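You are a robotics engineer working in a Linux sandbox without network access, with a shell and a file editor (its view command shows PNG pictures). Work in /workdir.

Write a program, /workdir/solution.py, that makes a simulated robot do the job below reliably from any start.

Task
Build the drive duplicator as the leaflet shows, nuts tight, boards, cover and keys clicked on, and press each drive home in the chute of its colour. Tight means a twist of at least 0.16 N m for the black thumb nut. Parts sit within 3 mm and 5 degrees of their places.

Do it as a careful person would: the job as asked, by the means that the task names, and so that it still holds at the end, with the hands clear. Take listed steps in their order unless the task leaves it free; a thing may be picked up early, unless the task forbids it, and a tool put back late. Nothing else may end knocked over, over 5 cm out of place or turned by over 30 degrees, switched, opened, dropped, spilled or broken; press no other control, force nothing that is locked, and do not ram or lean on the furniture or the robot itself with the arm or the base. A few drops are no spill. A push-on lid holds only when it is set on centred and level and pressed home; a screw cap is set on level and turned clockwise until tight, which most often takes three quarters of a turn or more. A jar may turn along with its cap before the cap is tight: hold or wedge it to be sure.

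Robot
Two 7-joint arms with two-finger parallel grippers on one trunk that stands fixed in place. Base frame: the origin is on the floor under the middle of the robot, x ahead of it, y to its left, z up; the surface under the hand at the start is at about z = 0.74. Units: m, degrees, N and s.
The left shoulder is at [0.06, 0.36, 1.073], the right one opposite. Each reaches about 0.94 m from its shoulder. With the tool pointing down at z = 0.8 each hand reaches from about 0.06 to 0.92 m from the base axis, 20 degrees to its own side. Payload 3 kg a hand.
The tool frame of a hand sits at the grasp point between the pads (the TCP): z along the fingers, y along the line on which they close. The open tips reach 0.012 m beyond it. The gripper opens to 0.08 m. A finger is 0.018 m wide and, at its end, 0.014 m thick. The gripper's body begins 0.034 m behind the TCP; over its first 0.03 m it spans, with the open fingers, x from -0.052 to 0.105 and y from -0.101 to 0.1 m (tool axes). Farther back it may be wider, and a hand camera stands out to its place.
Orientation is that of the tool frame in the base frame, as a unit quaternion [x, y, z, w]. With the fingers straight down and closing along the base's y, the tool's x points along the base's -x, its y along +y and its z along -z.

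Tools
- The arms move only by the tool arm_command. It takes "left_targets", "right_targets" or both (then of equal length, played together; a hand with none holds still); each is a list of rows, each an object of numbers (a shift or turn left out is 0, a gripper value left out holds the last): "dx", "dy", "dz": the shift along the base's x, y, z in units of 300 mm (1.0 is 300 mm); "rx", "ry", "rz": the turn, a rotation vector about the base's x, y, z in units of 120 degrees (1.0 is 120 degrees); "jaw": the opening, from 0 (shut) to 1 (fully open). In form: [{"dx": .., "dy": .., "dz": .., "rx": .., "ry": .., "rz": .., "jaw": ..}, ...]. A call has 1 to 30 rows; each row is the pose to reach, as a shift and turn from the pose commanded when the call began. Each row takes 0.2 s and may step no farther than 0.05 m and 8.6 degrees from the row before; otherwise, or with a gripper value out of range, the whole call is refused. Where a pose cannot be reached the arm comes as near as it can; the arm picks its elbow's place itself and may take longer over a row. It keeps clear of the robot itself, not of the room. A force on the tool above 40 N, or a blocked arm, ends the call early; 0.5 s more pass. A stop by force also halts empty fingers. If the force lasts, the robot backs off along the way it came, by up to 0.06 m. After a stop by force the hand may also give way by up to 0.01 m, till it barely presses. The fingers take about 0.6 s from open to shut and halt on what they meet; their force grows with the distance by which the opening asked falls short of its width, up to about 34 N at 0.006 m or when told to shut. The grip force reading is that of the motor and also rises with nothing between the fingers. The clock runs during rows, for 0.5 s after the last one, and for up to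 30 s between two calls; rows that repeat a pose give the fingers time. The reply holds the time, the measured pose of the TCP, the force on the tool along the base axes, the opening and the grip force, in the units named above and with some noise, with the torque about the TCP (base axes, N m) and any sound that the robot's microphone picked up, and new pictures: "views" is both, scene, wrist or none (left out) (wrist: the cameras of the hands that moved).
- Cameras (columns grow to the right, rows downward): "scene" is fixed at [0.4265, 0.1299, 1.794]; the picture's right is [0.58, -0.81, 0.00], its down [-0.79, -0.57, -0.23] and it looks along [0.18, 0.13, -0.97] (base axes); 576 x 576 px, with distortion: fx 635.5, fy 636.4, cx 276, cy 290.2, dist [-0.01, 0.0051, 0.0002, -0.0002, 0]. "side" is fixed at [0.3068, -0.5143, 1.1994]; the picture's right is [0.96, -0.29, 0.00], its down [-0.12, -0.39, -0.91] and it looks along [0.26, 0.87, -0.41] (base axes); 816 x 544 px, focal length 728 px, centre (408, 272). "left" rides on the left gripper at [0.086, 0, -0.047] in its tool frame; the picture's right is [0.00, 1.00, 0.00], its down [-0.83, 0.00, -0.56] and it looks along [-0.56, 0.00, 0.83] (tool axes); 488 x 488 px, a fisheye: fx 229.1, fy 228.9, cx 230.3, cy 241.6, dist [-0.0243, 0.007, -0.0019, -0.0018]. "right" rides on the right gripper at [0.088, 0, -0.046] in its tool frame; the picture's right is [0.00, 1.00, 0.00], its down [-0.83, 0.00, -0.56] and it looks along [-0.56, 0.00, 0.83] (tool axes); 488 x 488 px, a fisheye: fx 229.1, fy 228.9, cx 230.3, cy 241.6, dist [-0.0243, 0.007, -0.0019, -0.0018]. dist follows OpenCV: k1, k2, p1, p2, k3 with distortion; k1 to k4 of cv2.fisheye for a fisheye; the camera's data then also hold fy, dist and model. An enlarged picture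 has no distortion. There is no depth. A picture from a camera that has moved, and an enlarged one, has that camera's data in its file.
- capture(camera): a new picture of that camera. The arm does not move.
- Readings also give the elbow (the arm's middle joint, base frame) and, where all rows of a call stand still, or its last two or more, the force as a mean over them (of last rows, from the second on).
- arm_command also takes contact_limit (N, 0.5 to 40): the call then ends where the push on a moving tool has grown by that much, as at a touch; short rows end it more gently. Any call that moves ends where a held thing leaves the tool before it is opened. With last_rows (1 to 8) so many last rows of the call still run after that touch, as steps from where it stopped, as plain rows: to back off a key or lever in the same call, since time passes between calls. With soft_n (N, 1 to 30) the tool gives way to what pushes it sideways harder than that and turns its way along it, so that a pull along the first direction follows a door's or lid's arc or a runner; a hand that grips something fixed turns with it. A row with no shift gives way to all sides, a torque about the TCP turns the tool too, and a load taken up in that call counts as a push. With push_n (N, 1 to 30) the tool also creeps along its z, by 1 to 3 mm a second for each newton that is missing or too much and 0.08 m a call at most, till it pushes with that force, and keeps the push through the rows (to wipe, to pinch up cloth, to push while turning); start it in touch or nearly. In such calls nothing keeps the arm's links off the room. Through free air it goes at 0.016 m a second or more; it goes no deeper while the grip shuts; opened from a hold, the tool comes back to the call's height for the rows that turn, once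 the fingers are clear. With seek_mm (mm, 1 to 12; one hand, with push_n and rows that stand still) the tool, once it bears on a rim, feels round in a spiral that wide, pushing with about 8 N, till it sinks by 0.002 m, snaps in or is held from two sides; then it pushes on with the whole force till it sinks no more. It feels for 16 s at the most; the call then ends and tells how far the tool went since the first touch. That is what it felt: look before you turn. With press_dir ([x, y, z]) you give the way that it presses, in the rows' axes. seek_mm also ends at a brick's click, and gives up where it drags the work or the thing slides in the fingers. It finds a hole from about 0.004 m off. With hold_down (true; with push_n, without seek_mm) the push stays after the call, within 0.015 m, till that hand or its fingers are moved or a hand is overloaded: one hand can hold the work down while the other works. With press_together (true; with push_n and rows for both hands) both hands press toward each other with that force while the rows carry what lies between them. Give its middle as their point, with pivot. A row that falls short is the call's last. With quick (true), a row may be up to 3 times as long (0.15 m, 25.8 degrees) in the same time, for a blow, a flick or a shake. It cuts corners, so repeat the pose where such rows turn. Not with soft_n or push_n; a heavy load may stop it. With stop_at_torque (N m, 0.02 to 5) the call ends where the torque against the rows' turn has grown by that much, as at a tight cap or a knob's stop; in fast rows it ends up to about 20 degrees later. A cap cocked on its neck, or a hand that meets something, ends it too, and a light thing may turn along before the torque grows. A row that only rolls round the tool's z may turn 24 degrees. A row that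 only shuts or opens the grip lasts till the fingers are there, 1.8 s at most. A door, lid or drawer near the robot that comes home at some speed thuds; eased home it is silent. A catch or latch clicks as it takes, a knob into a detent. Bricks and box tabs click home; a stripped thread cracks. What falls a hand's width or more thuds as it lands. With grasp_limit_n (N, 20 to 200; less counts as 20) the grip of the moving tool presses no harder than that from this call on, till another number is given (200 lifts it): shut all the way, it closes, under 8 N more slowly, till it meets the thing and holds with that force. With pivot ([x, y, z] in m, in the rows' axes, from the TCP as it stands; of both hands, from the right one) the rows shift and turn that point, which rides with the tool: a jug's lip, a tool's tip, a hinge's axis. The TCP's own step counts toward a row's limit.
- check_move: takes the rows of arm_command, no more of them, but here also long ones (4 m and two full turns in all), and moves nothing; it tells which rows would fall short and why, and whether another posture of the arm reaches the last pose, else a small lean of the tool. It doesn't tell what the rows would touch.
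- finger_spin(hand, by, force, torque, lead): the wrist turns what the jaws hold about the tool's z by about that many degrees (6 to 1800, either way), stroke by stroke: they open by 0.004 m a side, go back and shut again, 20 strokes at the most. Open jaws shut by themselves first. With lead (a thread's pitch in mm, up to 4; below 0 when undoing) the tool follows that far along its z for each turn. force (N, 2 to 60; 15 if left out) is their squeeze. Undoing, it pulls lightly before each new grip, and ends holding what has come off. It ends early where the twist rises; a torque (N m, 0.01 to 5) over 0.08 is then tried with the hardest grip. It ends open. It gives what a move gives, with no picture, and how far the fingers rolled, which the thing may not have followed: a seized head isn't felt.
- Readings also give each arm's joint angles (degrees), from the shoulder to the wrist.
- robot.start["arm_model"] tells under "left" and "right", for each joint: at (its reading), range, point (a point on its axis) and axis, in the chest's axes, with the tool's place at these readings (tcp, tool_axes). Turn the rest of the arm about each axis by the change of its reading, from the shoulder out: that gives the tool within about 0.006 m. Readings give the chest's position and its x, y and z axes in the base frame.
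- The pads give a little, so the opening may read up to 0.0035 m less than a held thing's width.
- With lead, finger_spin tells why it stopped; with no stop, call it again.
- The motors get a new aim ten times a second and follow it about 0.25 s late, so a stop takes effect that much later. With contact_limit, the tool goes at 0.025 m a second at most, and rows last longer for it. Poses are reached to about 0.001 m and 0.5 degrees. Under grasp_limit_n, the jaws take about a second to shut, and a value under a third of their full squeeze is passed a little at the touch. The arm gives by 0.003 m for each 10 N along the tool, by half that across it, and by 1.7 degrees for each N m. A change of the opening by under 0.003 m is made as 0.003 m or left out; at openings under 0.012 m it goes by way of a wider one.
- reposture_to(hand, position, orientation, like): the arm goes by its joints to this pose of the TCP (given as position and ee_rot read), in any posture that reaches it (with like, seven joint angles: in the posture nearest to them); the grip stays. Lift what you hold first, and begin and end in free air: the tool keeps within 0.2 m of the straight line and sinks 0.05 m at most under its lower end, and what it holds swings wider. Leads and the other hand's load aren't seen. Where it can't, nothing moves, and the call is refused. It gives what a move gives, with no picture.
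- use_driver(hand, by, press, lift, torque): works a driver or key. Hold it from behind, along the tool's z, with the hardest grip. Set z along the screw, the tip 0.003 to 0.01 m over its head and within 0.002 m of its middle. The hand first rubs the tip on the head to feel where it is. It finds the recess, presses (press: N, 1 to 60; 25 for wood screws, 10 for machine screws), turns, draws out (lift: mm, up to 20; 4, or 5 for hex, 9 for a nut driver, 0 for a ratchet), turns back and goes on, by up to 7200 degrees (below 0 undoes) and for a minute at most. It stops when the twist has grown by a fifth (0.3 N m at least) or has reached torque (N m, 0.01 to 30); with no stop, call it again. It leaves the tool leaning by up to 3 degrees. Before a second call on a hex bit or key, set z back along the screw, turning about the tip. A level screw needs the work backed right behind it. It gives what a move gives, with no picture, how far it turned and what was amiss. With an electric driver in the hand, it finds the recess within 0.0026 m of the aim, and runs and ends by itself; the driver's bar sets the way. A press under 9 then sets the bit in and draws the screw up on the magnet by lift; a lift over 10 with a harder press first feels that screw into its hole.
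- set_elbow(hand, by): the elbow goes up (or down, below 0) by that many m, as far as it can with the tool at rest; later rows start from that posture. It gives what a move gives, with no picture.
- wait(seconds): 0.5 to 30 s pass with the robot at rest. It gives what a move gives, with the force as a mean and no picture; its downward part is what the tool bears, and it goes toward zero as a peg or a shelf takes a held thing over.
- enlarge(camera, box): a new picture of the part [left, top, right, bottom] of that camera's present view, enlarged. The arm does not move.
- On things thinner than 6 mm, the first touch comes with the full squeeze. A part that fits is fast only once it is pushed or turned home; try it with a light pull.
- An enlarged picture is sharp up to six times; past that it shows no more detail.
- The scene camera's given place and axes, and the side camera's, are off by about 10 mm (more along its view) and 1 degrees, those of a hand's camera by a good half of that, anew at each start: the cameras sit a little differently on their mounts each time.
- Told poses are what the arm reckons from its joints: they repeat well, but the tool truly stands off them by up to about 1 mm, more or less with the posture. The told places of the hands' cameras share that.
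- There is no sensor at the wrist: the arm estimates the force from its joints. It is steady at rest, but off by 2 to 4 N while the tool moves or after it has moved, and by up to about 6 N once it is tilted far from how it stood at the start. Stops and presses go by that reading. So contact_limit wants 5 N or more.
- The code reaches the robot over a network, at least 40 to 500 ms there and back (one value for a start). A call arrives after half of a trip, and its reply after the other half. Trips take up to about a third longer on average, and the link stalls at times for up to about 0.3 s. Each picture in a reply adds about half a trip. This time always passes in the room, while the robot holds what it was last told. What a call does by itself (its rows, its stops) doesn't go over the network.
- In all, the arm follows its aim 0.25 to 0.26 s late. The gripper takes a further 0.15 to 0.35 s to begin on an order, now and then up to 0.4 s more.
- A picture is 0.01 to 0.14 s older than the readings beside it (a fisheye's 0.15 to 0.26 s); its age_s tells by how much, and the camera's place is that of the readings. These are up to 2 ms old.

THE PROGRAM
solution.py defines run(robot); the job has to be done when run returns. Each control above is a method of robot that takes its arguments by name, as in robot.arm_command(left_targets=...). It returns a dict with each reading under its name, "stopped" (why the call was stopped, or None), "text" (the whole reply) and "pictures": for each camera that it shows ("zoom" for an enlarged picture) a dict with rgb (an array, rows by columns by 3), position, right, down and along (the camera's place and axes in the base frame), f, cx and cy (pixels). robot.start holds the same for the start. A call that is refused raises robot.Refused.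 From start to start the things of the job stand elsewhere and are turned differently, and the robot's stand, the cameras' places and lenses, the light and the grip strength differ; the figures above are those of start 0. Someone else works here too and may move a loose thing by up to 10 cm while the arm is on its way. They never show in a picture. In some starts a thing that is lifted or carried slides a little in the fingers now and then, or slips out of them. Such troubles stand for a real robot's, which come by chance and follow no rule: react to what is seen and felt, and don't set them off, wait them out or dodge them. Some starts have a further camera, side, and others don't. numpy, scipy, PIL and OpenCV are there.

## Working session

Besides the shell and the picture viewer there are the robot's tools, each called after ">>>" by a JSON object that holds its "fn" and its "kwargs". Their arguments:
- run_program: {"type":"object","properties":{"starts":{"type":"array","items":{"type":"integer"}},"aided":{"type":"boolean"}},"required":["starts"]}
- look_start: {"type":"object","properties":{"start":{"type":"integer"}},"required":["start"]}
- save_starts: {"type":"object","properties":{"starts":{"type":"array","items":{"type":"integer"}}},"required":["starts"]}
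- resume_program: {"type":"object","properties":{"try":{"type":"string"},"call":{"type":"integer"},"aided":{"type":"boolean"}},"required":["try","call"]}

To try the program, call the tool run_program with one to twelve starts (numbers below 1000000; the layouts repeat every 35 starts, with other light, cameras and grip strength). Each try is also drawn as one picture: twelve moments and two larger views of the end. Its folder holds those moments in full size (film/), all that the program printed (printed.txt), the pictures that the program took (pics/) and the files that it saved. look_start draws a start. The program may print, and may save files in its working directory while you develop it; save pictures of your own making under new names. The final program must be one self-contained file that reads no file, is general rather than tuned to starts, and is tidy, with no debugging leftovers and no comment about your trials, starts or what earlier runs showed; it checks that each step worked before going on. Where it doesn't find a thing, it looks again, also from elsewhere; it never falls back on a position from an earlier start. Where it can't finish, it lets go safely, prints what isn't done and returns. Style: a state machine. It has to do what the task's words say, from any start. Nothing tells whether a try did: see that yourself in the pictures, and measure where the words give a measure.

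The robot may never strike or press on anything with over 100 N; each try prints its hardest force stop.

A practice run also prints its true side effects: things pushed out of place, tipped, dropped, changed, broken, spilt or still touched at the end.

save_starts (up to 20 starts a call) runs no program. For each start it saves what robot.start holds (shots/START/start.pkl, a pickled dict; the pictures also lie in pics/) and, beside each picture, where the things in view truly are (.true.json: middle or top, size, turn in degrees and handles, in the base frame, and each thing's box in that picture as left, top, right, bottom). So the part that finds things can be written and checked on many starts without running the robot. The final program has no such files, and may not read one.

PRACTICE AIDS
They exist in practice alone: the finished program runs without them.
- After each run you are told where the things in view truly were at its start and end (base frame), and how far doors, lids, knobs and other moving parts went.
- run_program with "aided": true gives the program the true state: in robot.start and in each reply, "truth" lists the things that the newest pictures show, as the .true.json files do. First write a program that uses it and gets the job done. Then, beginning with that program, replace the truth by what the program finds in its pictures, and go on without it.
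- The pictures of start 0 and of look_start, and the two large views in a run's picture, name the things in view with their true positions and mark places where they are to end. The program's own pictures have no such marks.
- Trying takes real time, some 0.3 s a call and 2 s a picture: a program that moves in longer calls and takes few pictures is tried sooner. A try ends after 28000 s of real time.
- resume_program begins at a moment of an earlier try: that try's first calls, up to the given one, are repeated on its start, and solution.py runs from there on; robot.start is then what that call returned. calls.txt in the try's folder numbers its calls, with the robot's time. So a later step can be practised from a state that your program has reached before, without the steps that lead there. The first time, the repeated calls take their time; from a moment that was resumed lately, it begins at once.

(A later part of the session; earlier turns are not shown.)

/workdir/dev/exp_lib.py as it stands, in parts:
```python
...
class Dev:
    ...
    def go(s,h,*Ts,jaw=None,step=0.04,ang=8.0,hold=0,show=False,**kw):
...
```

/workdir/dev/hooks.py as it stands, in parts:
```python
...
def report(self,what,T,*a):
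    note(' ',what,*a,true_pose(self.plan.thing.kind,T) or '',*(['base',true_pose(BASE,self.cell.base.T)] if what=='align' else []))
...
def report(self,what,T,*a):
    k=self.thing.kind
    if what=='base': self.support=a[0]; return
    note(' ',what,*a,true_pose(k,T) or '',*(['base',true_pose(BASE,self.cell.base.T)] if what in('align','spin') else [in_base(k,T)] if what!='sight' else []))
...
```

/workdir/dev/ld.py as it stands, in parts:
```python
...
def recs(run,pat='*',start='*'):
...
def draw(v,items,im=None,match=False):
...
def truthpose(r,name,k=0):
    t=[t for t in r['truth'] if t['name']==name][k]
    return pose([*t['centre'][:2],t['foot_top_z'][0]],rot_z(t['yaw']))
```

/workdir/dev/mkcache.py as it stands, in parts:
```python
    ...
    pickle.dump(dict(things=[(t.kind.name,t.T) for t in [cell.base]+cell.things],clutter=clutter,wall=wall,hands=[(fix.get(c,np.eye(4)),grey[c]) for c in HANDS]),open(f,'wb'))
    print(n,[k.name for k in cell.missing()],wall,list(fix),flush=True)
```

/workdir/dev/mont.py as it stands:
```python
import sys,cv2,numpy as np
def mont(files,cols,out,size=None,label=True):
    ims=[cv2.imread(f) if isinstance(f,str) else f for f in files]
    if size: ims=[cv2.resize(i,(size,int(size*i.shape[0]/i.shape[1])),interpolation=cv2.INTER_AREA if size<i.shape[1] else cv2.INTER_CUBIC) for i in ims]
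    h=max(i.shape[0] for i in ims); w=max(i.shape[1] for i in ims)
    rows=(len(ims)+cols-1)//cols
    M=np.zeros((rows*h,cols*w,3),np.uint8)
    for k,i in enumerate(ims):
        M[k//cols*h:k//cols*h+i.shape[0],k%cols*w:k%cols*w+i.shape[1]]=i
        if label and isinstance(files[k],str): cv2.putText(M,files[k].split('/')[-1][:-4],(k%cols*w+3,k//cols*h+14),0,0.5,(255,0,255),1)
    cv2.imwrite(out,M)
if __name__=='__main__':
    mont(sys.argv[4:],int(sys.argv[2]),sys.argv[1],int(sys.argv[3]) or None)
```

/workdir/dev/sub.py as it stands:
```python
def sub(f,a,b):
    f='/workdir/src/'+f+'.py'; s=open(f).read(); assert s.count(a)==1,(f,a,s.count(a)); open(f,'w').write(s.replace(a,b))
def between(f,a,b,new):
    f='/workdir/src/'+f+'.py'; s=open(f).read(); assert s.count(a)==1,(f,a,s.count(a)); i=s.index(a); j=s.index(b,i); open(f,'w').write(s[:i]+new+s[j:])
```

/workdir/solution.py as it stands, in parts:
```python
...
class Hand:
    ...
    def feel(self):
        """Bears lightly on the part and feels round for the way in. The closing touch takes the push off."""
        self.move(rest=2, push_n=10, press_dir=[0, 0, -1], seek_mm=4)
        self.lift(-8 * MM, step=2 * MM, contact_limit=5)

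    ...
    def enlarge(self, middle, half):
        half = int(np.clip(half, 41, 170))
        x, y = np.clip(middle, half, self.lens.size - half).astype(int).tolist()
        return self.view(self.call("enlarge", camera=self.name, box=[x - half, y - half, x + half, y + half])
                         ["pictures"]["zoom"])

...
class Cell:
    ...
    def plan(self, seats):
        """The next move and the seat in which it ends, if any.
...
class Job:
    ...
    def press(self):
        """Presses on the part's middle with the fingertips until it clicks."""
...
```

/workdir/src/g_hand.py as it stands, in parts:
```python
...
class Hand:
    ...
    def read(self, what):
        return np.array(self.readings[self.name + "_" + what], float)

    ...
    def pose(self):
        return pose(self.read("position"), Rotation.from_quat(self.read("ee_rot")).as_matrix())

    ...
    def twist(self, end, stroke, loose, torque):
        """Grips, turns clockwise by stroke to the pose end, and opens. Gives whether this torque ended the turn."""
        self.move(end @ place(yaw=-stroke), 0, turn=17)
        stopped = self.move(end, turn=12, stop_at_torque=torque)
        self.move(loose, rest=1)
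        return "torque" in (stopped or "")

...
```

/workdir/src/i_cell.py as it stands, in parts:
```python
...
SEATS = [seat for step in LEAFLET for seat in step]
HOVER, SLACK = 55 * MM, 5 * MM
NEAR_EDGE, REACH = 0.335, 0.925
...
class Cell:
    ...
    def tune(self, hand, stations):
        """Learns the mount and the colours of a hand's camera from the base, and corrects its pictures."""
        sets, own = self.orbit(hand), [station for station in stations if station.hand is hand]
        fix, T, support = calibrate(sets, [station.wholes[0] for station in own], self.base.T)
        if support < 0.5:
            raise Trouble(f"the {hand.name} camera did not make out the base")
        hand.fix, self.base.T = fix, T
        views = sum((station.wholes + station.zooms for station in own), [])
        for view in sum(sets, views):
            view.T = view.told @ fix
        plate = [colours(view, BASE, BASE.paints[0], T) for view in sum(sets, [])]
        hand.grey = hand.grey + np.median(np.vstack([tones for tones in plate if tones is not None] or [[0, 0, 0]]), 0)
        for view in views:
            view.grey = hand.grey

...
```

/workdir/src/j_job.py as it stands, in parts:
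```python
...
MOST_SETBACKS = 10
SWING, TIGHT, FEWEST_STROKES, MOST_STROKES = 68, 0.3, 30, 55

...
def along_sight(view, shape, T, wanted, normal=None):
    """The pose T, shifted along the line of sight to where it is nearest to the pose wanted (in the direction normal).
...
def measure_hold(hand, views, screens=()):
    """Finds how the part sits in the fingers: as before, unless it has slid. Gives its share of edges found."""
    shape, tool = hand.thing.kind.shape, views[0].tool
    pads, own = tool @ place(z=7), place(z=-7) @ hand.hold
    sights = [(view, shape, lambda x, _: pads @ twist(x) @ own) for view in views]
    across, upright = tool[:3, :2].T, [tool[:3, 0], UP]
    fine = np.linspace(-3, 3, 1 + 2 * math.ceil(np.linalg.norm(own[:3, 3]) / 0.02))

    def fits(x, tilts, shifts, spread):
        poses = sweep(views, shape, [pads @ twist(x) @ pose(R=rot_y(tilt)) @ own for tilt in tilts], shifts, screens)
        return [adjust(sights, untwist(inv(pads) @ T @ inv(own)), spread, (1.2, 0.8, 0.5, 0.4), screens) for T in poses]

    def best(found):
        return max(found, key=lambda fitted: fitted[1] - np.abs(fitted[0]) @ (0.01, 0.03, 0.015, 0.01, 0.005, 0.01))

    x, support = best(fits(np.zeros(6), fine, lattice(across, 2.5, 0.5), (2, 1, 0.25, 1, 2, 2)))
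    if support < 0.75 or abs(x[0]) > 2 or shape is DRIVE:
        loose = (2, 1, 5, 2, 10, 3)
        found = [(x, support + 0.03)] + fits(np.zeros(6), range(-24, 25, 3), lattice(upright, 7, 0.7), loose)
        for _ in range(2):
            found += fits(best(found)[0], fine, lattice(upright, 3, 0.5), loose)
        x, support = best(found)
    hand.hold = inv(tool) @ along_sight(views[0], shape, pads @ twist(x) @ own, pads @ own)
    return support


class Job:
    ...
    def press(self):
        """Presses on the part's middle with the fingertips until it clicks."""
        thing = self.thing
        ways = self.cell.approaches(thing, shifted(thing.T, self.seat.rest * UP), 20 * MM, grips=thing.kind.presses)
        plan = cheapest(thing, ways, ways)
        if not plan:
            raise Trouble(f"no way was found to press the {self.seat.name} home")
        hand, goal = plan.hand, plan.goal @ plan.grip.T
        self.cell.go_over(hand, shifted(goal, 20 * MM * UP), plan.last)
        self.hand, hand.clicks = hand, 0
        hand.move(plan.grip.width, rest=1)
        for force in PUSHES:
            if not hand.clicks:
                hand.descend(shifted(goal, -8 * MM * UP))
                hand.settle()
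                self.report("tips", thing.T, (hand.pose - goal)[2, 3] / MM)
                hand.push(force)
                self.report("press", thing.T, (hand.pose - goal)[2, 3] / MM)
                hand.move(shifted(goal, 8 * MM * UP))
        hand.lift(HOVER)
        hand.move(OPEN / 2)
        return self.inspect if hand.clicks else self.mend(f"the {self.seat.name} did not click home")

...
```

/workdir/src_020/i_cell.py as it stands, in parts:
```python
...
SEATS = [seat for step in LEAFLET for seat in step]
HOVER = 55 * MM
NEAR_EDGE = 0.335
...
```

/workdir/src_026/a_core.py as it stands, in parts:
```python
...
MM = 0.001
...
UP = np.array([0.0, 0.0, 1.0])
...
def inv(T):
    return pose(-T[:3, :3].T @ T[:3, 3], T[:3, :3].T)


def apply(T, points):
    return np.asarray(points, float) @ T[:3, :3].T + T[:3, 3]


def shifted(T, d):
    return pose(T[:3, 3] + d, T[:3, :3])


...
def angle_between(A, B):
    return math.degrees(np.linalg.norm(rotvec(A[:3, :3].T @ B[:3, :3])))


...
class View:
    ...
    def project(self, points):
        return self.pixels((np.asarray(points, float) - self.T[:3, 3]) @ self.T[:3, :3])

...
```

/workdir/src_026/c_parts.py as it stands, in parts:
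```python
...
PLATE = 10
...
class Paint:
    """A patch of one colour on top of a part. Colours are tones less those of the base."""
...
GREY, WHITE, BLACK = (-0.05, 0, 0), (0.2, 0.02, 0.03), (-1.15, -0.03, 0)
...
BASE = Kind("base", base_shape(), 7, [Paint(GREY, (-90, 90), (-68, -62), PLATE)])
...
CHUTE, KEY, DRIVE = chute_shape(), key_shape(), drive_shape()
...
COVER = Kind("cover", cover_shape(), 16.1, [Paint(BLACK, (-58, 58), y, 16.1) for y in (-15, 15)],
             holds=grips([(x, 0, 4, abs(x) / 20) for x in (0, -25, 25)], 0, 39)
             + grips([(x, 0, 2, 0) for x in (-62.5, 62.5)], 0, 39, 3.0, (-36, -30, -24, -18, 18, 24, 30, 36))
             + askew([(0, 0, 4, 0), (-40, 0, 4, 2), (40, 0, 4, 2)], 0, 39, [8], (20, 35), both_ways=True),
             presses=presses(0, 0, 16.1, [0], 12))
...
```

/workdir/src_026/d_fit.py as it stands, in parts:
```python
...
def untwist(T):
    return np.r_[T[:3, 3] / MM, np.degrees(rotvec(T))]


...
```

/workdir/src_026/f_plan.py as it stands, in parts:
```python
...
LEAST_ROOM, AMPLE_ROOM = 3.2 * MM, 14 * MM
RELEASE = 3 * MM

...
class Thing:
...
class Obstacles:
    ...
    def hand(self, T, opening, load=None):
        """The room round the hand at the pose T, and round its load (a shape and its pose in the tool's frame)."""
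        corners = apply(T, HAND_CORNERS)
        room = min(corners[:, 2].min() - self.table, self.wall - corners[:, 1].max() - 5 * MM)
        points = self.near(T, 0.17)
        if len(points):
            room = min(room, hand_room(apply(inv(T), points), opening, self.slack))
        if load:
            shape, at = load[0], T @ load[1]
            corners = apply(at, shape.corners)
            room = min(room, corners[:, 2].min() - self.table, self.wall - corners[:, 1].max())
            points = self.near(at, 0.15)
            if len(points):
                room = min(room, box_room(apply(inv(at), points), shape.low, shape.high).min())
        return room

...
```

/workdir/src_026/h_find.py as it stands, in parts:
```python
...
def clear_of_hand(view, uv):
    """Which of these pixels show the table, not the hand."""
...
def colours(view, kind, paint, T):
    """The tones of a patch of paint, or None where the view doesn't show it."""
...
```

```bash
cd /workdir && cat > dev/t58.py <<'E'
exec(open('/workdir/dev/ld.py').read())
R=[r for r in recs(28,'align',30) if 231<=r['n']<=236]
V=[r['v'] for r in R]
print([(r['n'],round(r['v'].f[0]),r['v'].rgb.shape) for r in R], untwist(R[0]['fix']))
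class H: pass
h=H(); h.thing=Thing(COVER,np.eye(4)); g=[g for g in COVER.grips if abs(g.T[0,3]-0.068)<0.002 and abs(g.T[0,2]+0.5)<0.02 and not g.askew]
tool=V[0].tool; Tt=truthpose(R[0],'switch cover'); B=truthpose(R[0],'duplicator base')
g=min(g,key=lambda g:angle_between(tool@inv(g.T),Tt)); h.hold=inv(g.T)
print([t for t in R[0]['truth'] if 'cover' in t['name']][0]['tilt'],untwist(inv(tool@h.hold)@Tt))
_adj=adjust
def adjust(*a,**k):
    x,s=_adj(*a,**k); print('  ',x.round(2),round(s,2)); return x,s
N=tool@h.hold
s=measure_hold(h,V); print(s)
ims=[]
for T in (N,tool@h.hold):
    ims.append(np.hstack([cv2.resize(draw(v,[(COVER.shape,T)]),(600,600),interpolation=cv2.INTER_AREA) if i else cv2.resize(draw(v,[(COVER.shape,T)])[110:320,170:380],(600,600),interpolation=cv2.INTER_NEAREST) for i,v in enumerate(V[:2])]))
cv2.imwrite('/workdir/v/a.png',np.vstack(ims))
E
OMP_NUM_THREADS=1 python3 dev/t58.py; sed -n 1,171p src/d_fit.py
```

```text
[(231, 114, (488, 488, 3)), (232, 589, (488, 488, 3)), (233, 526, (488, 488, 3)), (234, 238, (488, 488, 3)), (235, 659, (488, 488, 3)), (236, 466, (488, 488, 3))] [-2.527 -0.069  1.061  0.685  0.265 -0.034]
4 [ 0.804  0.129 -8.888 -0.104  0.188  0.008]
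   [-0.09  0.36 -0.37 -0.09 -3.48 -0.1 ] 0.77
   [-0.09  0.36 -0.37 -0.09 -3.48 -0.1 ] 0.77
   [-0.09  0.36 -0.37 -0.09 -3.48 -0.1 ] 0.77
0.7720926677016301
# ---------------------------------------------------------------- fitting a shape to the edges in pictures

def tones(rgb):
    """Brightness and two colour channels in which a step counts alike in light and in shade."""
    return cv2.transform(np.log(rgb.astype(np.float32) + 14), TONES)


def total(image):
    return cv2.transform(image, np.ones((1, image.shape[2]), np.float32))


def sample(image, uv):
    flat = np.ascontiguousarray(uv, np.float32).reshape(-1, uv.shape[-2] if uv.ndim > 2 else 1, 2)
    parts = [cv2.remap(image, flat[i:i + 30000], None, cv2.INTER_LINEAR, borderMode=cv2.BORDER_REPLICATE)
             for i in range(0, len(flat), 30000)]
    return np.concatenate(parts).reshape(uv.shape[:-1] + image.shape[2:])


@functools.lru_cache(maxsize=14)
def smoothed(view, sigma):
    return tones(cv2.GaussianBlur(view.rgb.astype(np.float32), (0, 0), sigma))


def directions(image, faint):
    """The direction of the edge in each pixel, as cosine and sine of twice its angle, short where it is faint."""
    gx, gy = (cv2.Sobel(image, cv2.CV_32F, *order, scale=1 / 8) for order in ((1, 0), (0, 1)))
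    a, b = total(gx * gx - gy * gy), 2 * total(gx * gy)
    length = cv2.magnitude(a, b) + np.float32(faint ** 2)
    return cv2.merge([a / length, b / length])


@functools.lru_cache(maxsize=8)
def edge_directions(view, sigma):
    return directions(smoothed(view, sigma), 0.03 / sigma)


class Outline:
    """The edge points of a shape at the pose T that one view shows, less those behind other things."""

    def __init__(self, view, shape, T, screens=(), most=420):
        eye = view.T[:3, 3]
        index, points = shape.visible(apply(inv(T), eye))
        world = apply(T, points)
        uv = view.project(world)
        step = view.project(world + 0.2 * MM * shape.along[index] @ T[:3, :3].T) - uv
        scale = view.f[0] * MM / np.linalg.norm(world - eye, axis=1)
        keep = view.inside(uv, 4) & (np.linalg.norm(step, axis=1) > 0.05 * scale)
        keep &= (world - eye) @ view.T[:3, 2] > 0
        for other, at, grow in list(screens) + view.screens:
            back = inv(at)
            keep[keep] = ~other.hides(apply(back, world[keep]), apply(back, eye), grow)
        keep = np.flatnonzero(keep)
        if len(keep) > most:
            keep = keep[np.linspace(0, len(keep) - 1, most).astype(int)]
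        self.view, self.index, self.points, self.uv = view, index[keep], points[keep], uv[keep]
        self.weight = shape.weight[self.index]
        self.along = unit(step[keep])
        self.normal = self.along[:, ::-1] * [1, -1]
        self.scale = float(np.median(scale[keep])) if len(keep) else 1.0

    def steps(self, reach):
        """The strength of the picture's steps across each edge point, up to reach pixels to either side."""
        gap = max(0.5, reach / 14)
        image = smoothed(self.view, 0.7 if gap < 1 else 1.4)
        offsets = np.arange(-math.ceil(reach / gap) - 2, math.ceil(reach / gap) + 3) * gap
        line = self.uv[:, None] + offsets[:, None] * self.normal[:, None]
        wide = np.clip(0.3 * self.scale, 1.0, 2.0)
        profile = sum(sample(image, line + k * wide * self.along[:, None]) for k in (-1, 0, 1)) / 3
        return offsets[2:-2], np.linalg.norm(profile[:, 3:-1] + 0.5 * profile[:, 4:]
                                             - profile[:, 1:-3] - 0.5 * profile[:, :-4], axis=2) / (2 * gap)

    def match(self, reach):
        """Finds the step nearest to each edge point; a point without one gets no trust."""
        offsets, strength = self.steps(reach)
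        floor = 1.5 * np.percentile(strength, 30) + 0.004
        peak = np.zeros(strength.shape, bool)
        peak[:, 1:-1] = (strength[:, 1:-1] >= strength[:, :-2]) & (strength[:, 1:-1] > strength[:, 2:])
        clear = np.maximum(strength - floor, 0)
        merit = peak * clear / (clear + 0.05) * np.exp(-1.2 * (offsets / reach) ** 2)
        k = np.clip(merit.argmax(1), 1, len(offsets) - 2)
        n = np.arange(len(k))
        before, at, after = strength[n, k - 1], strength[n, k], strength[n, k + 1]
        fine = np.clip(0.5 * (before - after) / np.minimum(before - 2 * at + after, -1e-9), -0.5, 0.5)
        self.reach, self.offset = reach, offsets[k] + fine * (offsets[1] - offsets[0])
        self.found = self.uv + self.offset[:, None] * self.normal
        self.trust = (merit[n, k] > 0) * clear[n, k] / (clear[n, k] + 0.012)
        return self

    def misses(self, T):
        return np.sum((self.view.project(apply(T, self.points)) - self.found) * self.normal, 1)

    def support(self):
        """The share of the edge points that have a step in the picture right on them."""
        near = np.abs(self.offset) < 0.7 + 0.25 * self.scale
        return float(np.sum(self.weight * near * np.minimum(1, 2 * self.trust))), float(np.sum(self.weight))


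def twist(x):
    """The pose for a shift in mm and a turn in degrees."""
    return pose(np.asarray(x[:3]) * MM, rot(np.radians(x[3:6])))


def untwist(T):
    return np.r_[T[:3, 3] / MM, np.degrees(rotvec(T))]


def adjust(sights, x, spread, reaches, screens=()):
    """Changes the numbers x until in each sight (view, shape, placing) the shape lies on the view's edges.

    placing(x, view) gives the shape's pose, spread how far each number may be from nought, and reaches how
    far (mm) each round looks for an edge. Gives the numbers and the share of the edges that were found."""
    stiff = np.diag(1 / np.asarray(spread, float) ** 2)
    for reach in tuple(reaches) + (None,):
        outlines = [(Outline(view, shape, placing(x, view), screens), placing) for view, shape, placing in sights]
        outlines = [(o.match(max(2.0, (reach or 0.5) * o.scale)), placing) for o, placing in outlines
                    if len(o.index) >= 8]
        if not outlines:
            return x, 0.0
        for _ in range(3 if reach else 0):
            normal, pull = stiff.copy(), stiff @ x
            for o, placing in outlines:
                r = o.misses(placing(x, o.view))
                J = np.stack([o.misses(placing(x + 0.02 * e, o.view)) - r for e in np.eye(len(x))], 1) / 0.02
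                w = o.weight * o.trust / (1 + (r / (0.3 * o.reach)) ** 2) ** 2
                w *= min(1.0, 24 / len(r)) / (0.25 ** 2 + (0.06 * o.scale) ** 2)
                normal += J.T @ (J * w[:, None])
                pull += J.T @ (w * r)
            x = x - np.linalg.solve(normal, pull)
    found, sought = np.sum([o.support() for o, _ in outlines], 0)
    return x, found / sought


def fit(views, shape, T, spread, reaches=(2.0, 1.0, 0.5, 0.4), screens=(), prior=None):
    """The shape's pose, sought from T on, and its share of edges found.

    spread tells how far it may be from prior, in mm and degrees along the shape's own axes."""
    pivot, back = pose(shape.middle), pose(-shape.middle)
    frame = (T if prior is None else prior) @ pivot
    sights = [(view, shape, lambda x, _: frame @ twist(x) @ back) for view in views]
    x, support = adjust(sights, untwist(inv(frame) @ T @ pivot), spread, reaches, screens)
    return frame @ twist(x) @ back, support


def lattice(axes, reach, step):
    """Shifts of up to reach mm along two axes."""
    n = np.arange(-round(reach / step), round(reach / step) + 1) * step * MM
    return np.stack(np.meshgrid(n, n), -1).reshape(-1, 2) @ np.asarray(axes, float)


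def sweep(views, shape, poses, shifts, screens=(), count=3):
    """Tries each pose at each shift, and gives the few at which the pictures' edges run most like the shape's."""
    found = []
    for T in poses:
        score, weight = np.zeros(len(shifts)), 1e-6
        for view in views:
            o = Outline(view, shape, T, screens, 200)
            if len(o.index) < 8:
                continue
            sigma = 0.7 if o.scale < 2 else 1.4 if o.scale < 5 else 2.8
            world = apply(T, o.points)
            slope = np.stack([view.project(world + 2 * MM * e) - o.uv for e in np.eye(3)], 1) / (2 * MM)
            edges = sample(edge_directions(view, sigma), o.uv[:, None] + shifts @ slope)
            x, y = o.normal.T
            score += np.einsum("nkc,nc->k", edges, np.stack([x * x - y * y, 2 * x * y], 1) * o.weight[:, None])
            weight += o.weight.sum()
        found.append((score.max() / weight, shifted(T, shifts[score.argmax()])))
    return [T for _, T in sorted(found, key=lambda f: -f[0])[:count]]


def best_fit(views, shape, poses, spread, reaches=(1.5, 1.0, 0.5, 0.4), screens=()):
    return max((fit(views, shape, T, spread, reaches, screens) for T in poses), key=lambda found: found[1])
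```

```bash
cd /workdir && cat /tmp/mk1.txt
cat > /tmp/x.py <<'E'
def run(robot):
    d=Dev(robot); h='left'
    def cov():
        tr=robot.enlarge(camera=h,box=[130,200,330,400]).get('truth',[])
        return [(t['centre'],t['tilt'],t['yaw']) for t in tr if 'cover' in t['name'] or 'base' in t['name']]
    print(cov())
    d.go(h,d.cmd[h],hold=2,show=True,push_n=10,press_dir=[0,0,-1],seek_mm=4); print(cov())
    d.go(h,shifted(d.cmd[h],-8*MM*UP),step=0.002,show=True,contact_limit=5); print(cov())
    T=d.cmd[h]
    for k in (4,8,11):
        d.go(h,shifted(T,k*MM*np.array([-.2,.1,-1])),step=0.002,hold=2,show=True)
    print(cov())
E
cat src/a_core.py src/b_shape.py src/c_parts.py src/d_fit.py dev/exp_lib.py /tmp/x.py > solution.py; sed -n '920,923p' runs/028_start30/calls.txt; grep -n "1216.8" runs/028_start30/calls.txt
```

```text
Traceback (most recent call last):
  File "/workdir/dev/mkcache.py", line 13, in <module>
    grey[cam]=PLATE_TONES+np.median(np.vstack([c for c in pl if c is not None]),0)
                                    ~~~~~~~~~^^^^^^^^^^^^^^^^^^^^^^^^^^^^^^^^^^
ValueError: need at least one array to concatenate
28 [] 0.5960000000000001 ['right', 'left']
Traceback (most recent call last):
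  File "/workdir/dev/mkcache.py", line 13, in <module>
    grey[cam]=PLATE_TONES+np.median(np.vstack([c for c in pl if c is not None]),0)
                                    ~~~~~~~~~^^^^^^^^^^^^^^^^^^^^^^^^^^^^^^^^^^
ValueError: need at least one array to concatenate
920 1213.5 s arm_command
921 1216.8 s arm_command
922 1217.9 s wait
923 1219.5 s arm_command
921:921 1216.8 s arm_command
```

>>> {"fn": "resume_program", "kwargs": {"try": "028_start30", "call": 922, "aided": true}}

```text
start 30: the program ran to its end; ended at 1230 s after 9 calls; force stops 0; side effects: dup display is still touched; dup cover is still touched; picture: runs/029_start30/film.png
truly, at the start (base frame, m): duplicator base middle [0.671, 0.093, 0.759], turned -93.0 degrees; orange drive chute middle [0.799, 0.057, 0.766], turned 98.0 degrees; teal drive chute middle [0.883, 0.079, 0.766], turned -93.0 degrees; clamp bar middle [0.859, 0.234, 0.747], turned 106.0 degrees; clamp bar middle [0.728, 0.275, 0.747], turned -65.0 degrees; connector board middle [0.518, -0.179, 0.747], turned 38.0 degrees; target drive middle [0.803, -0.16, 0.817], turned -81.0 degrees; connector board middle [0.487, -0.015, 0.747], turned -142.0 degrees; source drive middle [0.855, -0.152, 0.817], turned -81.0 degrees; black thumb nut middle [0.628, -0.101, 0.746], turned 155.0 degrees; black thumb nut middle [0.708, -0.136, 0.746], turned 163.0 degrees; switch board middle [0.571, 0.316, 0.751], turned 175.0 degrees; display module middle [0.602, 0.41, 0.748], turned 94.0 degrees; switch cover middle [0.462, 0.137, 0.748], turned 50.0 degrees; white key cap middle [0.614, -0.052, 0.746], turned 122.0 degrees; red key cap middle [0.813, 0.393, 0.746], turned -70.0 degrees
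truly, at the end (base frame, m): duplicator base middle [0.671, 0.093, 0.759], turned -93.0 degrees; orange drive chute middle [0.676, 0.093, 0.776], turned -93.0 degrees; teal drive chute middle [0.72, 0.09, 0.776], turned -93.0 degrees; clamp bar middle [0.693, 0.004, 0.758], turned -94.0 degrees; clamp bar middle [0.703, 0.178, 0.758], turned -95.0 degrees; connector board middle [0.72, 0.09, 0.757], turned -93.0 degrees; target drive middle [0.803, -0.16, 0.817], turned -81.0 degrees; connector board middle [0.676, 0.092, 0.757], turned -93.0 degrees; source drive middle [0.855, -0.152, 0.817], turned -81.0 degrees; black thumb nut middle [0.693, 0.003, 0.772], turned 145.0 degrees; black thumb nut middle [0.703, 0.179, 0.772], turned -129.0 degrees; switch board middle [0.624, 0.095, 0.761], turned -93.0 degrees; display module middle [0.625, 0.129, 0.767], turned 88.0 degrees; switch cover middle [0.624, 0.095, 0.758], turned -93.0 degrees; white key cap middle [0.614, -0.052, 0.746], turned 122.0 degrees; red key cap middle [0.813, 0.393, 0.746], turned -70.0 degrees
[([0.671, 0.093, 0.759], 0, -93.0), ([0.624, 0.095, 0.764], 5, -92.0)]
go left t=1223.1 stopped stopped in row 3 (left hand): it sank and bears again, or is held from two sides; the commanded pose is now the measured one p [625.7  99.1 780.5] err [ 1.3  4.  -5.5] 0.20 F [-0.3, -0.7, 2.3] M [-0.01, -0.06, -0.26] w 0.0117 0.1 the left tool went since the first touch: [0.0014, 0.0041, -0.0054]
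[([0.671, 0.093, 0.759], 0, -93.0), ([0.624, 0.095, 0.76], 0, -93.0)]
go left t=1224.3 stopped stopped in row 3 (left hand): the force on the tool changed by as much as was asked; the commanded pose now lies on the row's line, as far along as the tool got p [625.9  99.1 780.5] err [0.2 0.  8. ] 0.00 F [-0.5, 0.0, 0.7] M [0.03, -0.05, -0.23] w 0.0117 0.0 
[([0.671, 0.093, 0.759], 0, -93.0), ([0.624, 0.095, 0.76], 0, -93.0)]
go left t=1226.0 stopped None p [625.9  98.9 780.3] err [ 0.8 -0.6  3.8] 0.11 F [-1.0, 0.9, 7.9] M [0.05, -0.01, -0.23] w 0.0117 0.3 
go left t=1228.0 stopped None p [625.5  98.8 779.1] err [ 1.2 -1.1  6.6] 0.26 F [-4.5, 1.6, 22.3] M [0.11, 0.01, -0.17] w 0.0117 0.1 heard: snap
go left t=1230.0 stopped None p [625.4  98.9 779. ] err [ 1.7 -1.3  9.5] 0.59 F [-6.7, 0.6, 38.6] M [0.15, 0.14, -0.14] w 0.0117 0.0 
[([0.671, 0.093, 0.759], 0, -93.0), ([0.624, 0.095, 0.758], 0, -93.0)]
```

```bash
cd /workdir && cat /tmp/mk1.txt | tail -3; sed -n 80,110p src/h_find.py; python3 - <<'E'
exec(open('/workdir/dev/ld.py').read())
R=recs(28,'survey',29); print(len(R),''.join(r['cam'][0] for r in R))
E
```

```text
           ~~~~~~~~~~~~~~~^^^^^^^^^^^^^^^^^^^^^^^^^^^^^^^^^^^^^^^
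ValueError: need at least one array to concatenate
17 ['red key'] 0.5860000000000001 ['left']
        best = np.maximum(best, score)
    peaks = np.argwhere((best >= cv2.dilate(best, np.ones((9, 9), np.uint8))) & (best > 0.2))
    peaks = peaks[np.argsort(-best[tuple(peaks.T)])[:count]]
    return [pose((*(low + (p + edge) * cell), foot), rot_z(turn[tuple(p)])) for p in peaks]


def colours(view, kind, paint, T):
    """The tones of a patch of paint, or None where the view doesn't show it."""
    eye = apply(inv(T), view.T[:3, 3])
    uv = view.project(apply(T, paint.points))
    shown = clear_of_hand(view, uv) & (unit(eye - paint.points)[:, 2] > 0.2)
    shown &= ~kind.shape.hides(paint.points, eye, -0.8 * MM)
    return tones(sample(view.rgb, uv[None, shown]))[0] - view.grey if shown.mean() > 0.5 else None


def likeness(views, kind, T):
    """How well a kind's colours agree with the pictures, from 0 to 1. The best view counts, since others may glare."""
    matches = []
    for paint in kind.paints:
        found = [tones for tones in (colours(view, kind, paint, T) for view in views) if tones is not None]
        if found:
            matches.append(max(map(paint.agreement, found)))
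    return np.mean(matches) if matches else 0.0


def showing(views, shape, T):
    """Those of the views that show some of the shape."""
    points = apply(T, np.vstack([shape.corners, shape.middle]))
    return [view for view in views if view.inside(view.project(points)).any()]


108 llllllllllllllllllllllllllllllllllllrrrrrrrrrrrrrrrrrrrrrrrrrrrrrrrrrrrrrrrrrrrrrrrrrrrrrrrrrlllllllllllllll
```

```bash
cd /workdir; grep -n "^BASE" -A3 src/c_parts.py; sed -n '/^class Paint/,/^class Kind/p' src/c_parts.py; python3 - <<'E'
exec(open('/workdir/dev/ld.py').read())
for run,n in ((28,29),(26,16),(28,28),(28,30)):
    R=recs(run,'survey',n)[72:]; fix={r['cam']:r['fix'] for r in recs(run,'sight',n)}
    out=''
    for r in R:
        v=r['v']; v.T=v.told@fix.get(r['cam'],np.eye(4))
        T=truthpose(r,'duplicator base'); p=BASE.paints[0]
        out+='%s%d '%(r['cam'][0],10*clear_of_hand(v,v.project(apply(T,p.points))).mean())
    print(n,out)
E
```

```text
245:BASE = Kind("base", base_shape(), 7, [Paint(GREY, (-90, 90), (-68, -62), PLATE)])
246-CONNECTOR = Kind("connector board", connector_shape(), 7.6,
247-                 [Paint(GREEN, (5, 40), (-11, -8), 7.6), Paint(GREEN, (-40, 40), (-6, 0), 7.6),
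248-                  Paint(BLACK, (-38, -3), (9, 10), 14.3)],
class Paint:
    """A patch of one colour on top of a part. Colours are tones less those of the base."""

    def __init__(self, colour, x, y, z):
        light = np.exp(np.linalg.solve(TONES, colour))
        self.colours = np.log(light + GLARES[:, None]) @ TONES.T
        self.leeway = (0.4 + 0.6 * math.hypot(*colour[1:]), 0.1, 0.09) + np.abs(self.colours) * (0, 0.2, 0.25)
        spans = [np.linspace(*span, 5) if np.ndim(span) else [span] for span in (x, y, z)]
        self.points = np.stack(np.meshgrid(*spans), -1).reshape(-1, 3) * MM

    def moved(self, T):
        other = copy.copy(self)
        other.points = apply(T, self.points)
        return other

    def agreement(self, tones):
        """How well these tones agree with the paint under more or less glare, from 0 to 1."""
        misses = np.sum(((tones[:, None] - self.colours) / self.leeway) ** 2, -1)
        return np.mean(np.max(np.exp(-0.5 * misses - 0.7 * GLARES), 1))


GLARES = np.array([0, 0.12, 0.3, 0.6])
GREY, WHITE, BLACK = (-0.05, 0, 0), (0.2, 0.02, 0.03), (-1.15, -0.03, 0)
GREEN, TEAL, ORANGE = (-0.65, -0.42, 0), (-0.55, -0.5, -0.16), (-0.4, 0.31, 0.47)
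RED, YELLOW = (-0.67, 0.58, 0.3), (-0.17, 0.1, 0.55)
BLUE, SCREEN = (-0.7, -0.28, -0.35), (-0.17, -0.05, 0.09)


class Kind:
29 r0 r4 r2 r0 r0 r4 r4 r0 r4 r0 r2 r0 r2 r0 r4 r4 r4 r2 r0 r4 r0 l2 l2 l4 l0 l0 l4 l4 l10 l2 l2 l0 l2 l4 l4 l4 
16 r2 r2 r0 r0 r2 r4 r4 r4 r3 r2 r4 r4 r2 r0 r4 r0 r4 r0 l4 l4 l4 l4 l2 l4 l4 l4 l0 l0 l0 l4 l0 l2 l10 
28 r2 r2 r2 r6 r0 r2 r4 r0 r4 r0 r4 r4 r2 r0 r6 r4 l2 l6 l4 l4 l2 l0 l4 l4 l2 l0 l0 l2 l0 l4 l4 l4 
30 r2 r2 r0 r2 r2 r0 r2 r2 r4 r0 r4 r5 r4 r2 r0 r4 l0 l2 l4 l4 l4 l6 l4 l6 l4 l0 l2 l0 l4 l4 l4 
```

```bash
cd /workdir && cat > /tmp/ed.py <<'E'
exec(open('/workdir/dev/sub.py').read())
sub('c_parts','[Paint(GREY, (-90, 90), (-68, -62), PLATE)])','[Paint(GREY, (x - 10, x + 10), (-68, -62), PLATE) for x in (-80, 0, 80)])')
sub('i_cell','plate = [colours(view, BASE, BASE.paints[0], T) for view in sum(sets, [])]','plate = [colours(view, BASE, paint, T) for view in sum(sets, []) for paint in BASE.paints]')
sub('j_job','''    hand.hold = inv(tool) @ along_sight(views[0], shape, pads @ twist(x) @ own, pads @ own)
''','''    T = pads @ twist(x) @ own
    hand.hold = inv(tool) @ along_sight(views[0], shape, T, pads @ pose(R=twist(x)[:3, :3]) @ own)
''')
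sub('j_job','''                self.report("tips", thing.T, (hand.pose - goal)[2, 3] / MM)
''','''                self.report("tips", thing.T, (hand.pose - goal)[2, 3] / MM)
                if hand.pose[2, 3] > goal[2, 3] + 2.5 * MM and thing.kind.shape is not DRIVE:
                    hand.feel()
''')
sub('j_job','SWING, TIGHT, FEWEST_STROKES, MOST_STROKES = 68, 0.3, 30, 55','SWING, TIGHT, FEWEST_STROKES, MOST_STROKES = 68, 0.3, 39, 60')
sub('f_plan','self.wall - corners[:, 1].max() - 5 * MM)','self.wall - corners[:, 1].max() - SLACK + self.slack)')
sub('f_plan','RELEASE = 3 * MM','RELEASE, SLACK = 3 * MM, 5 * MM')
sub('i_cell','HOVER, SLACK = 55 * MM, 5 * MM','HOVER = 55 * MM')
E
python3 /tmp/ed.py; sed -i 's/pl=\[colours(r\[.v.\],BASE,BASE.paints\[0\],cell.base.T) for r in R\[72:\] if r\[.cam.\]==cam\]/pl=[colours(r["v"],BASE,p,cell.base.T) for r in R[72:] if r["cam"]==cam for p in BASE.paints]/; s/print(n,\[k.name for k in cell.missing()\],wall,list(fix),flush=True)/print(n,[k.name for k in cell.missing()],round(wall,3),list(fix),[g-PLATE_TONES for g in grey.values()],flush=True)/' dev/mkcache.py
(OMP_NUM_THREADS=1 python3 dev/mkcache.py 26 16 18 19 21 24 25 26 > /tmp/mk1.txt 2>&1 &) ; OMP_NUM_THREADS=1 timeout 560 python3 dev/mkcache.py 28 28 29 30 31 32 33 34 > /tmp/mk2.txt 2>&1; cat /tmp/mk1.txt /tmp/mk2.txt; sed -n '/^CONNECTOR = /,/^LIES/p' src/c_parts.py
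```

```text
16 [] 0.592 ['left', 'right'] [array([-0.083, -0.005, -0.021]), array([ 0.208, -0.014, -0.029])]
18 [] 0.598 ['left', 'right'] [array([ 0.028, -0.008, -0.012]), array([-0.003,  0.052,  0.044])]
19 [] 0.546 ['right', 'left'] [array([-0.042,  0.011,  0.018]), array([-0.092,  0.026,  0.037])]
21 [] 0.598 ['left', 'right'] [array([0.125, 0.02 , 0.016]), array([0.16 , 0.007, 0.013])]
24 [] 0.65 ['left', 'right'] [array([-0.051, -0.001, -0.004]), array([-0.051,  0.013,  0.012])]
25 [] 0.536 ['left', 'right'] [array([0.038, 0.04 , 0.038]), array([0.071, 0.023, 0.027])]
26 [] 0.594 ['left', 'right'] [array([0.012, 0.03 , 0.023]), array([-0.104,  0.003,  0.009])]
28 [] 0.596 ['right', 'left'] [array([-0.08 , -0.004, -0.005]), array([ 0.019, -0.012, -0.012])]
29 [] 0.548 ['left', 'right'] [array([ 0.022, -0.013, -0.007]), array([ 0.001, -0.   ,  0.005])]
30 ['yellow key'] 0.546 ['right', 'left'] [array([0.123, 0.009, 0.01 ]), array([-0.003, -0.003,  0.003])]
31 [] 0.54 ['right', 'left'] [array([0.014, 0.01 , 0.018]), array([-0.026,  0.021,  0.028])]
32 [] 0.596 ['left', 'right'] [array([-0.099,  0.015,  0.02 ]), array([-0.047,  0.005,  0.016])]
33 [] 0.646 ['left', 'right'] [array([-0.139, -0.037, -0.033]), array([-0.287, -0.011, -0.015])]
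34 [] 0.594 ['left', 'right'] [array([-0.122, -0.002,  0.006]), array([-0.072,  0.006,  0.017])]
CONNECTOR = Kind("connector board", connector_shape(), 7.6,
                 [Paint(GREEN, (5, 40), (-11, -8), 7.6), Paint(GREEN, (-40, 40), (-6, 0), 7.6),
                  Paint(BLACK, (-38, -3), (9, 10), 14.3)],
                 holds=grips([(x, 0, 1.5, abs(x) / 10) for x in (0, -18, 18)], 0, 26)
                 + grips([(-20, 9.5, 8.6, 0)], 90, 44, 4.0)
                 + askew([(-8, 9.5, 8.6, 0)], 0, 4.2, [8], (20, 40), both_ways=True), presses=presses(0, -3, 7.6, [90]))
CHUTE, KEY, DRIVE = chute_shape(), key_shape(), drive_shape()
TEAL_CHUTE, ORANGE_CHUTE = (
    Kind(name + " chute", CHUTE, 51, [Paint(colour, (-50, 50), y, 51.3) for y in (-15.6, 15.6)], HALF, CHUTE_GRIPS)
    for name, colour in (("teal", TEAL), ("orange", ORANGE)))
CLAMP = Kind("clamp bar", clamp_shape(), 15, [Paint(GREY, (-6, 6), y, 15) for y in ((-28, -8), (8, 28))], HALF,
             grips([(0, 0, 6.5, 0)], 90, 20, 1.0, both_ways=False) + grips([(0, 0, 6.5, 0)], 0, 64, both_ways=False)
             + askew([(0, 0, 6.5, 0)], 90, 20, [8], (20, 35, 50)))
NUT = Kind("thumb nut", nut_shape(), 11.5, [Paint(BLACK, (-7, 7), (-7, 7), 11.5)], ROUND,
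           grips([(0, 0, 2, 0)], 0, 23.5, pitches=(0, -8, 8, -16, 16, 24, *range(-39, -23, 3)), both_ways=False)
           + askew([(0, 0, 2, 0)], 0, 23.5, [8]))
SWITCH = Kind("switch board", switch_shape(), 7.2,
              [Paint(GREEN, (-55, 55), y, 7.8) for y in (-12, 12)] + [Paint(BLACK, (-48, -20), (-3, 3), 14)],
              holds=grips([(26, 0, 14.8, 0)], 90, 52.6, 2.0) + grips([(14, 0, 14.8, 0)], 90, 28.6, 2.0)
              + grips([(x, 0, 1.5, abs(x) / 8) for x in (0, -25, 25, -50, 50)], 0, 32)
              + askew([(2, 0, 13, 0)], 0, 4.6, (8, 16), (20, 40), both_ways=True),
              presses=presses(-24, 0, 14, [0]))
DISPLAY = Kind("display", display_shape(), 17,
               [Paint(SCREEN, (-14, 14), (-4, 4), 17)] + [Paint(BLUE, (-16, 16), y, 17) for y in (-7.75, 7.75)], HALF,
               grips([(0, 0, 7.5, 0)], 0, 18, both_ways=False) + grips([(0, 0, 7.5, 0)], 90, 41.7, both_ways=False)
               + askew([(0, 0, 7.5, 0)], 0, 18, [8], (20, 35, 50)) + askew([(0, 0, 7.5, 0)], 90, 41.7, (), (12, 24)),
               presses(0, 0, 17, [0, 90]))
COVER = Kind("cover", cover_shape(), 16.1, [Paint(BLACK, (-58, 58), y, 16.1) for y in (-15, 15)],
             holds=grips([(x, 0, 4, abs(x) / 20) for x in (0, -25, 25)], 0, 39)
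             + grips([(x, 0, 2, 0) for x in (-62.5, 62.5)], 0, 39, 3.0, (-36, -30, -24, -18, 18, 24, 30, 36))
             + askew([(0, 0, 4, 0), (-40, 0, 4, 2), (40, 0, 4, 2)], 0, 39, [8], (20, 35), both_ways=True),
             presses=presses(0, 0, 16.1, [0], 12))
KEY_COLOURS = {"white": WHITE, "red": RED, "yellow": YELLOW}
WHITE_KEY, RED_KEY, YELLOW_KEY = KEYS = tuple(
    Kind(name + " key", KEY, 10, [Paint(colour, (-4, 4), (-4, 4), 10.9)], ROUND, KEY_GRIPS, presses(0, 0, 10.9, [0]))
    for name, colour in KEY_COLOURS.items())
TEAL_DRIVE, ORANGE_DRIVE = (
    Kind(name + " drive", DRIVE, 146, [Paint(colour, x, (-6, 6), 147) for x in ((-35, -5), (5, 35))],
         holds=DRIVE_GRIPS, presses=presses(0, 0, 147, [0, 45, 90, 135]))
    for name, colour in (("teal", TEAL), ("orange", ORANGE)))
LIES = [Lie(CLAMP, 0, 90, 66, 10, 64, [Paint(GREY, -10, y, (8, 12)) for y in ((-28, -5), (5, 28))]),
```

```bash
cd /workdir && sed -n 1,79p src/h_find.py; sed -n '/^def appraise/,/^def locate/p' src/h_find.py
```

```text
# ---------------------------------------------------------------- searching the table for a shape

BINS, RIM_POINTS = 12, 56


def clear_of_hand(view, uv):
    """Which of these pixels show the table, not the hand."""
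    if view.mask is None:
        view.mask = np.ones(view.rgb.shape[:2], np.uint8)
        for shape, T, _ in view.screens:
            corners = apply(inv(view.T) @ T, shape.solids[0].corners)
            lines = np.linspace(corners[:, None], corners[None], 9).reshape(-1, 3)
            seen = view.pixels(lines[lines[:, 2] > 0.2 * np.linalg.norm(lines, axis=1)])
            if len(seen) and (shape is FINGER or not view.model):
                cv2.fillConvexPoly(view.mask, cv2.convexHull(seen.astype(np.int32)), 0)
        view.mask = cv2.erode(view.mask, np.ones((9, 9), np.uint8), borderValue=0)
    return sample(view.mask, uv) * view.inside(uv) > 0


def edge_maps(views, height, low, high, cell):
    """For each direction, how clearly an edge crosses each cell of a level plane, and where that plane is seen."""
    x, y = (np.arange(a, b, cell) for a, b in zip(low, high))
    maps, seen = np.zeros((BINS, len(x), len(y)), np.float32), np.zeros((len(x), len(y)), bool)
    for view in views:
        rim = np.array([(u, v) for u in (0, 0.5, 1) for v in (0, 0.5, 1)]) * view.size
        rays = view.rays(rim)
        rays[:, 2] = np.minimum(rays[:, 2], -0.1)
        ends = (view.T[:3, 3] + rays * (height - view.T[2, 3]) / rays[:, 2:])[:, :2]
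        (i0, j0), (i1, j1) = (np.clip((f(ends, 0) - low) / cell, 0, seen.shape).astype(int) for f in (np.min, np.max))
        if min(i1 - i0, j1 - j0) < 8:
            continue
        uv = np.float32(view.project(np.stack(np.broadcast_arrays(x[i0:i1, None], y[j0:j1], height), -1)))
        valid = cv2.erode(clear_of_hand(view, uv).astype(np.uint8), np.ones((3, 3), np.uint8)) > 0
        blur = 0.5 * cell * view.f[0] / (view.T[2, 3] - height)
        flat = sample(smoothed(view, 0.7 if blur < 1 else 1.4 if blur < 2 else 2.8), uv)
        edges = directions(flat, 0.014) * valid[..., None]
        clearness = total(edges * edges) + 1e-9
        for k, angle in enumerate(np.arange(BINS) * 2 * np.pi / BINS):
            along = np.maximum(0, edges @ np.float32([-math.cos(angle), math.sin(angle)]))
            np.maximum(maps[k, i0:i1, j0:j1], along * along * along / clearness, out=maps[k, i0:i1, j0:j1])
        seen[i0:i1, j0:j1] |= valid
    return maps, seen


def template(kind, yaw, eye):
    """The places and directions of a kind's edges in the level plane of its top, as seen from the direction eye.

    Of a part that stands upright, only the rims of its top count."""
    shape, R = kind.shape, rot_z(yaw)
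    index = np.flatnonzero((shape.a[:, 2] - shape.b[:, 2] > 0.9) & (np.abs(shape.point[:, 2] - kind.top) < 4 * MM))
    points = shape.point[index] + shape.b[index] * shape.radius[index, None]
    if kind in LIES:
        index, points = shape.visible(eye @ R)
    some = np.linspace(0, len(index) - 1, RIM_POINTS).astype(int)
    flat = np.column_stack([np.eye(2), -eye[:2] / eye[2]]) @ R
    x, y = flat @ shape.along[index[some]].T
    return (points[some] - kind.top * UP) @ flat.T, np.round(np.arctan2(x, -y) * BINS / np.pi).astype(int) % BINS


def candidates(views, kind, foot, low, high, count):
    """The likeliest poses of a kind within the corners low and high. For a lie, the views have to look one way."""
    eye, halves = (-views[0].T[:3, 2], 2) if kind in LIES else (UP, 1)
    radius = np.linalg.norm(template(kind, 0, eye)[0], axis=1).max()
    cell = 0.65 * MM + radius / 60
    yaws = [0] if kind.round else np.linspace(0, 180 * halves, halves * round(2 * radius / cell), endpoint=False)
    templates = [template(kind, yaw, eye) for yaw in yaws]
    edge = math.ceil(max(np.abs(points).max() for points, _ in templates) / cell) + 1
    low = np.asarray(low) - edge * cell
    maps, seen = edge_maps(views, foot + kind.top, low, np.asarray(high) + edge * cell, cell)
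    crowd = cv2.blur(maps.mean(0), (9, 9))
    for edges in maps:
        edges[:] = np.where(seen, cv2.GaussianBlur(edges, (0, 0), 0.7) - crowd, 0.15) / RIM_POINTS
    n, m = np.array(seen.shape) - 2 * edge
    best, turn = np.full((n, m), -1.0, np.float32), np.zeros((n, m))
    for yaw, (points, bins) in zip(yaws, templates):
        score = np.zeros((n, m), np.float32)
        for k, (i, j) in zip(bins, edge + np.round(points / cell).astype(int)):
            score += maps[k][i:i + n, j:j + m]
        turn[score > best] = yaw
def appraise(sets, kind, T):
    """How well the sets of pictures, each taken from one place, bear out a kind near the pose T; and its pose."""
    shape, fits, T = kind.shape, [], grounded(kind.shape, T)
    spread = (3, 3, 1.5, 1, 1, 3) if shape is DRIVE else (3, 3, 0.7, 0.3, 0.3, 3)
    poses = [T @ place(yaw=yaw) for yaw in (range(-6, 7, 2) if kind in LIES else [0])]
    for views in sorted(sets, key=lambda views: np.linalg.norm(views[0].T[:3, 3] - T[:3, 3]))[:3]:
        views = showing(views, shape, T)
        if any(clear_of_hand(view, view.project(apply(T, [kind.top * UP])))[0] for view in views):
            rough = sweep(views, shape, poses, lattice(np.eye(3)[:2], 4, 1), count=2)
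            found, support = best_fit(views, shape, rough, spread, (1.5, 1.0, 0.7))
            fits.append((support * likeness(views, kind, found) ** 0.7, found))
    if not fits:
        return 0.0, T
    fits.sort(key=lambda found: -found[0])
    return np.mean([score for score, _ in fits[:2]]), fits[0][1]


def search(sets, kinds, low, high, count=6):
    """Sightings (score, kind, pose) of these kinds, which have one shape, between the corners low and high."""
    shape, sightings, tried = kinds[0].shape, [], []
    everywhere, lying = [view for views in sets for view in views], kinds[0] in LIES
    for views in [[view] for view in everywhere] if lying else sets:
        below, reach = views[0].T[:2, 3], 0.85 * (views[0].T[2, 3] - TABLE)
        ends = np.vstack([view.on_plane(view.size * np.array([(0, 0), (0, 1), (1, 0), (1, 1)]), TABLE) for view in views])
        near = np.max([low, below - reach, ends[:, :2].min(0)], 0)
        far = np.min([high, below + reach, ends[:, :2].max(0)], 0)
        if np.any(far - near < 0.02):
            continue
        for T in candidates(views, kinds[0], TABLE + 4 * MM * (shape is DRIVE), near, far, 2 if lying else count):
            if any(alike(kinds[0], T, other, 2 * MM, 2) for other in tried):
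                continue
            tried.append(T)
            for kind in kinds:
                for turned in [T @ place(yaw=yaw) for yaw in (HALF if len(kind.turns) == 1 else (0,))]:
                    if likeness(showing(everywhere, shape, T), kind, turned) > 0.3:
                        score, found = appraise(sets, kind, turned)
                        sightings += [(score, kind, found)] * int(score > 0.3)
    return sightings


def locate(sets, kind, spot):
```

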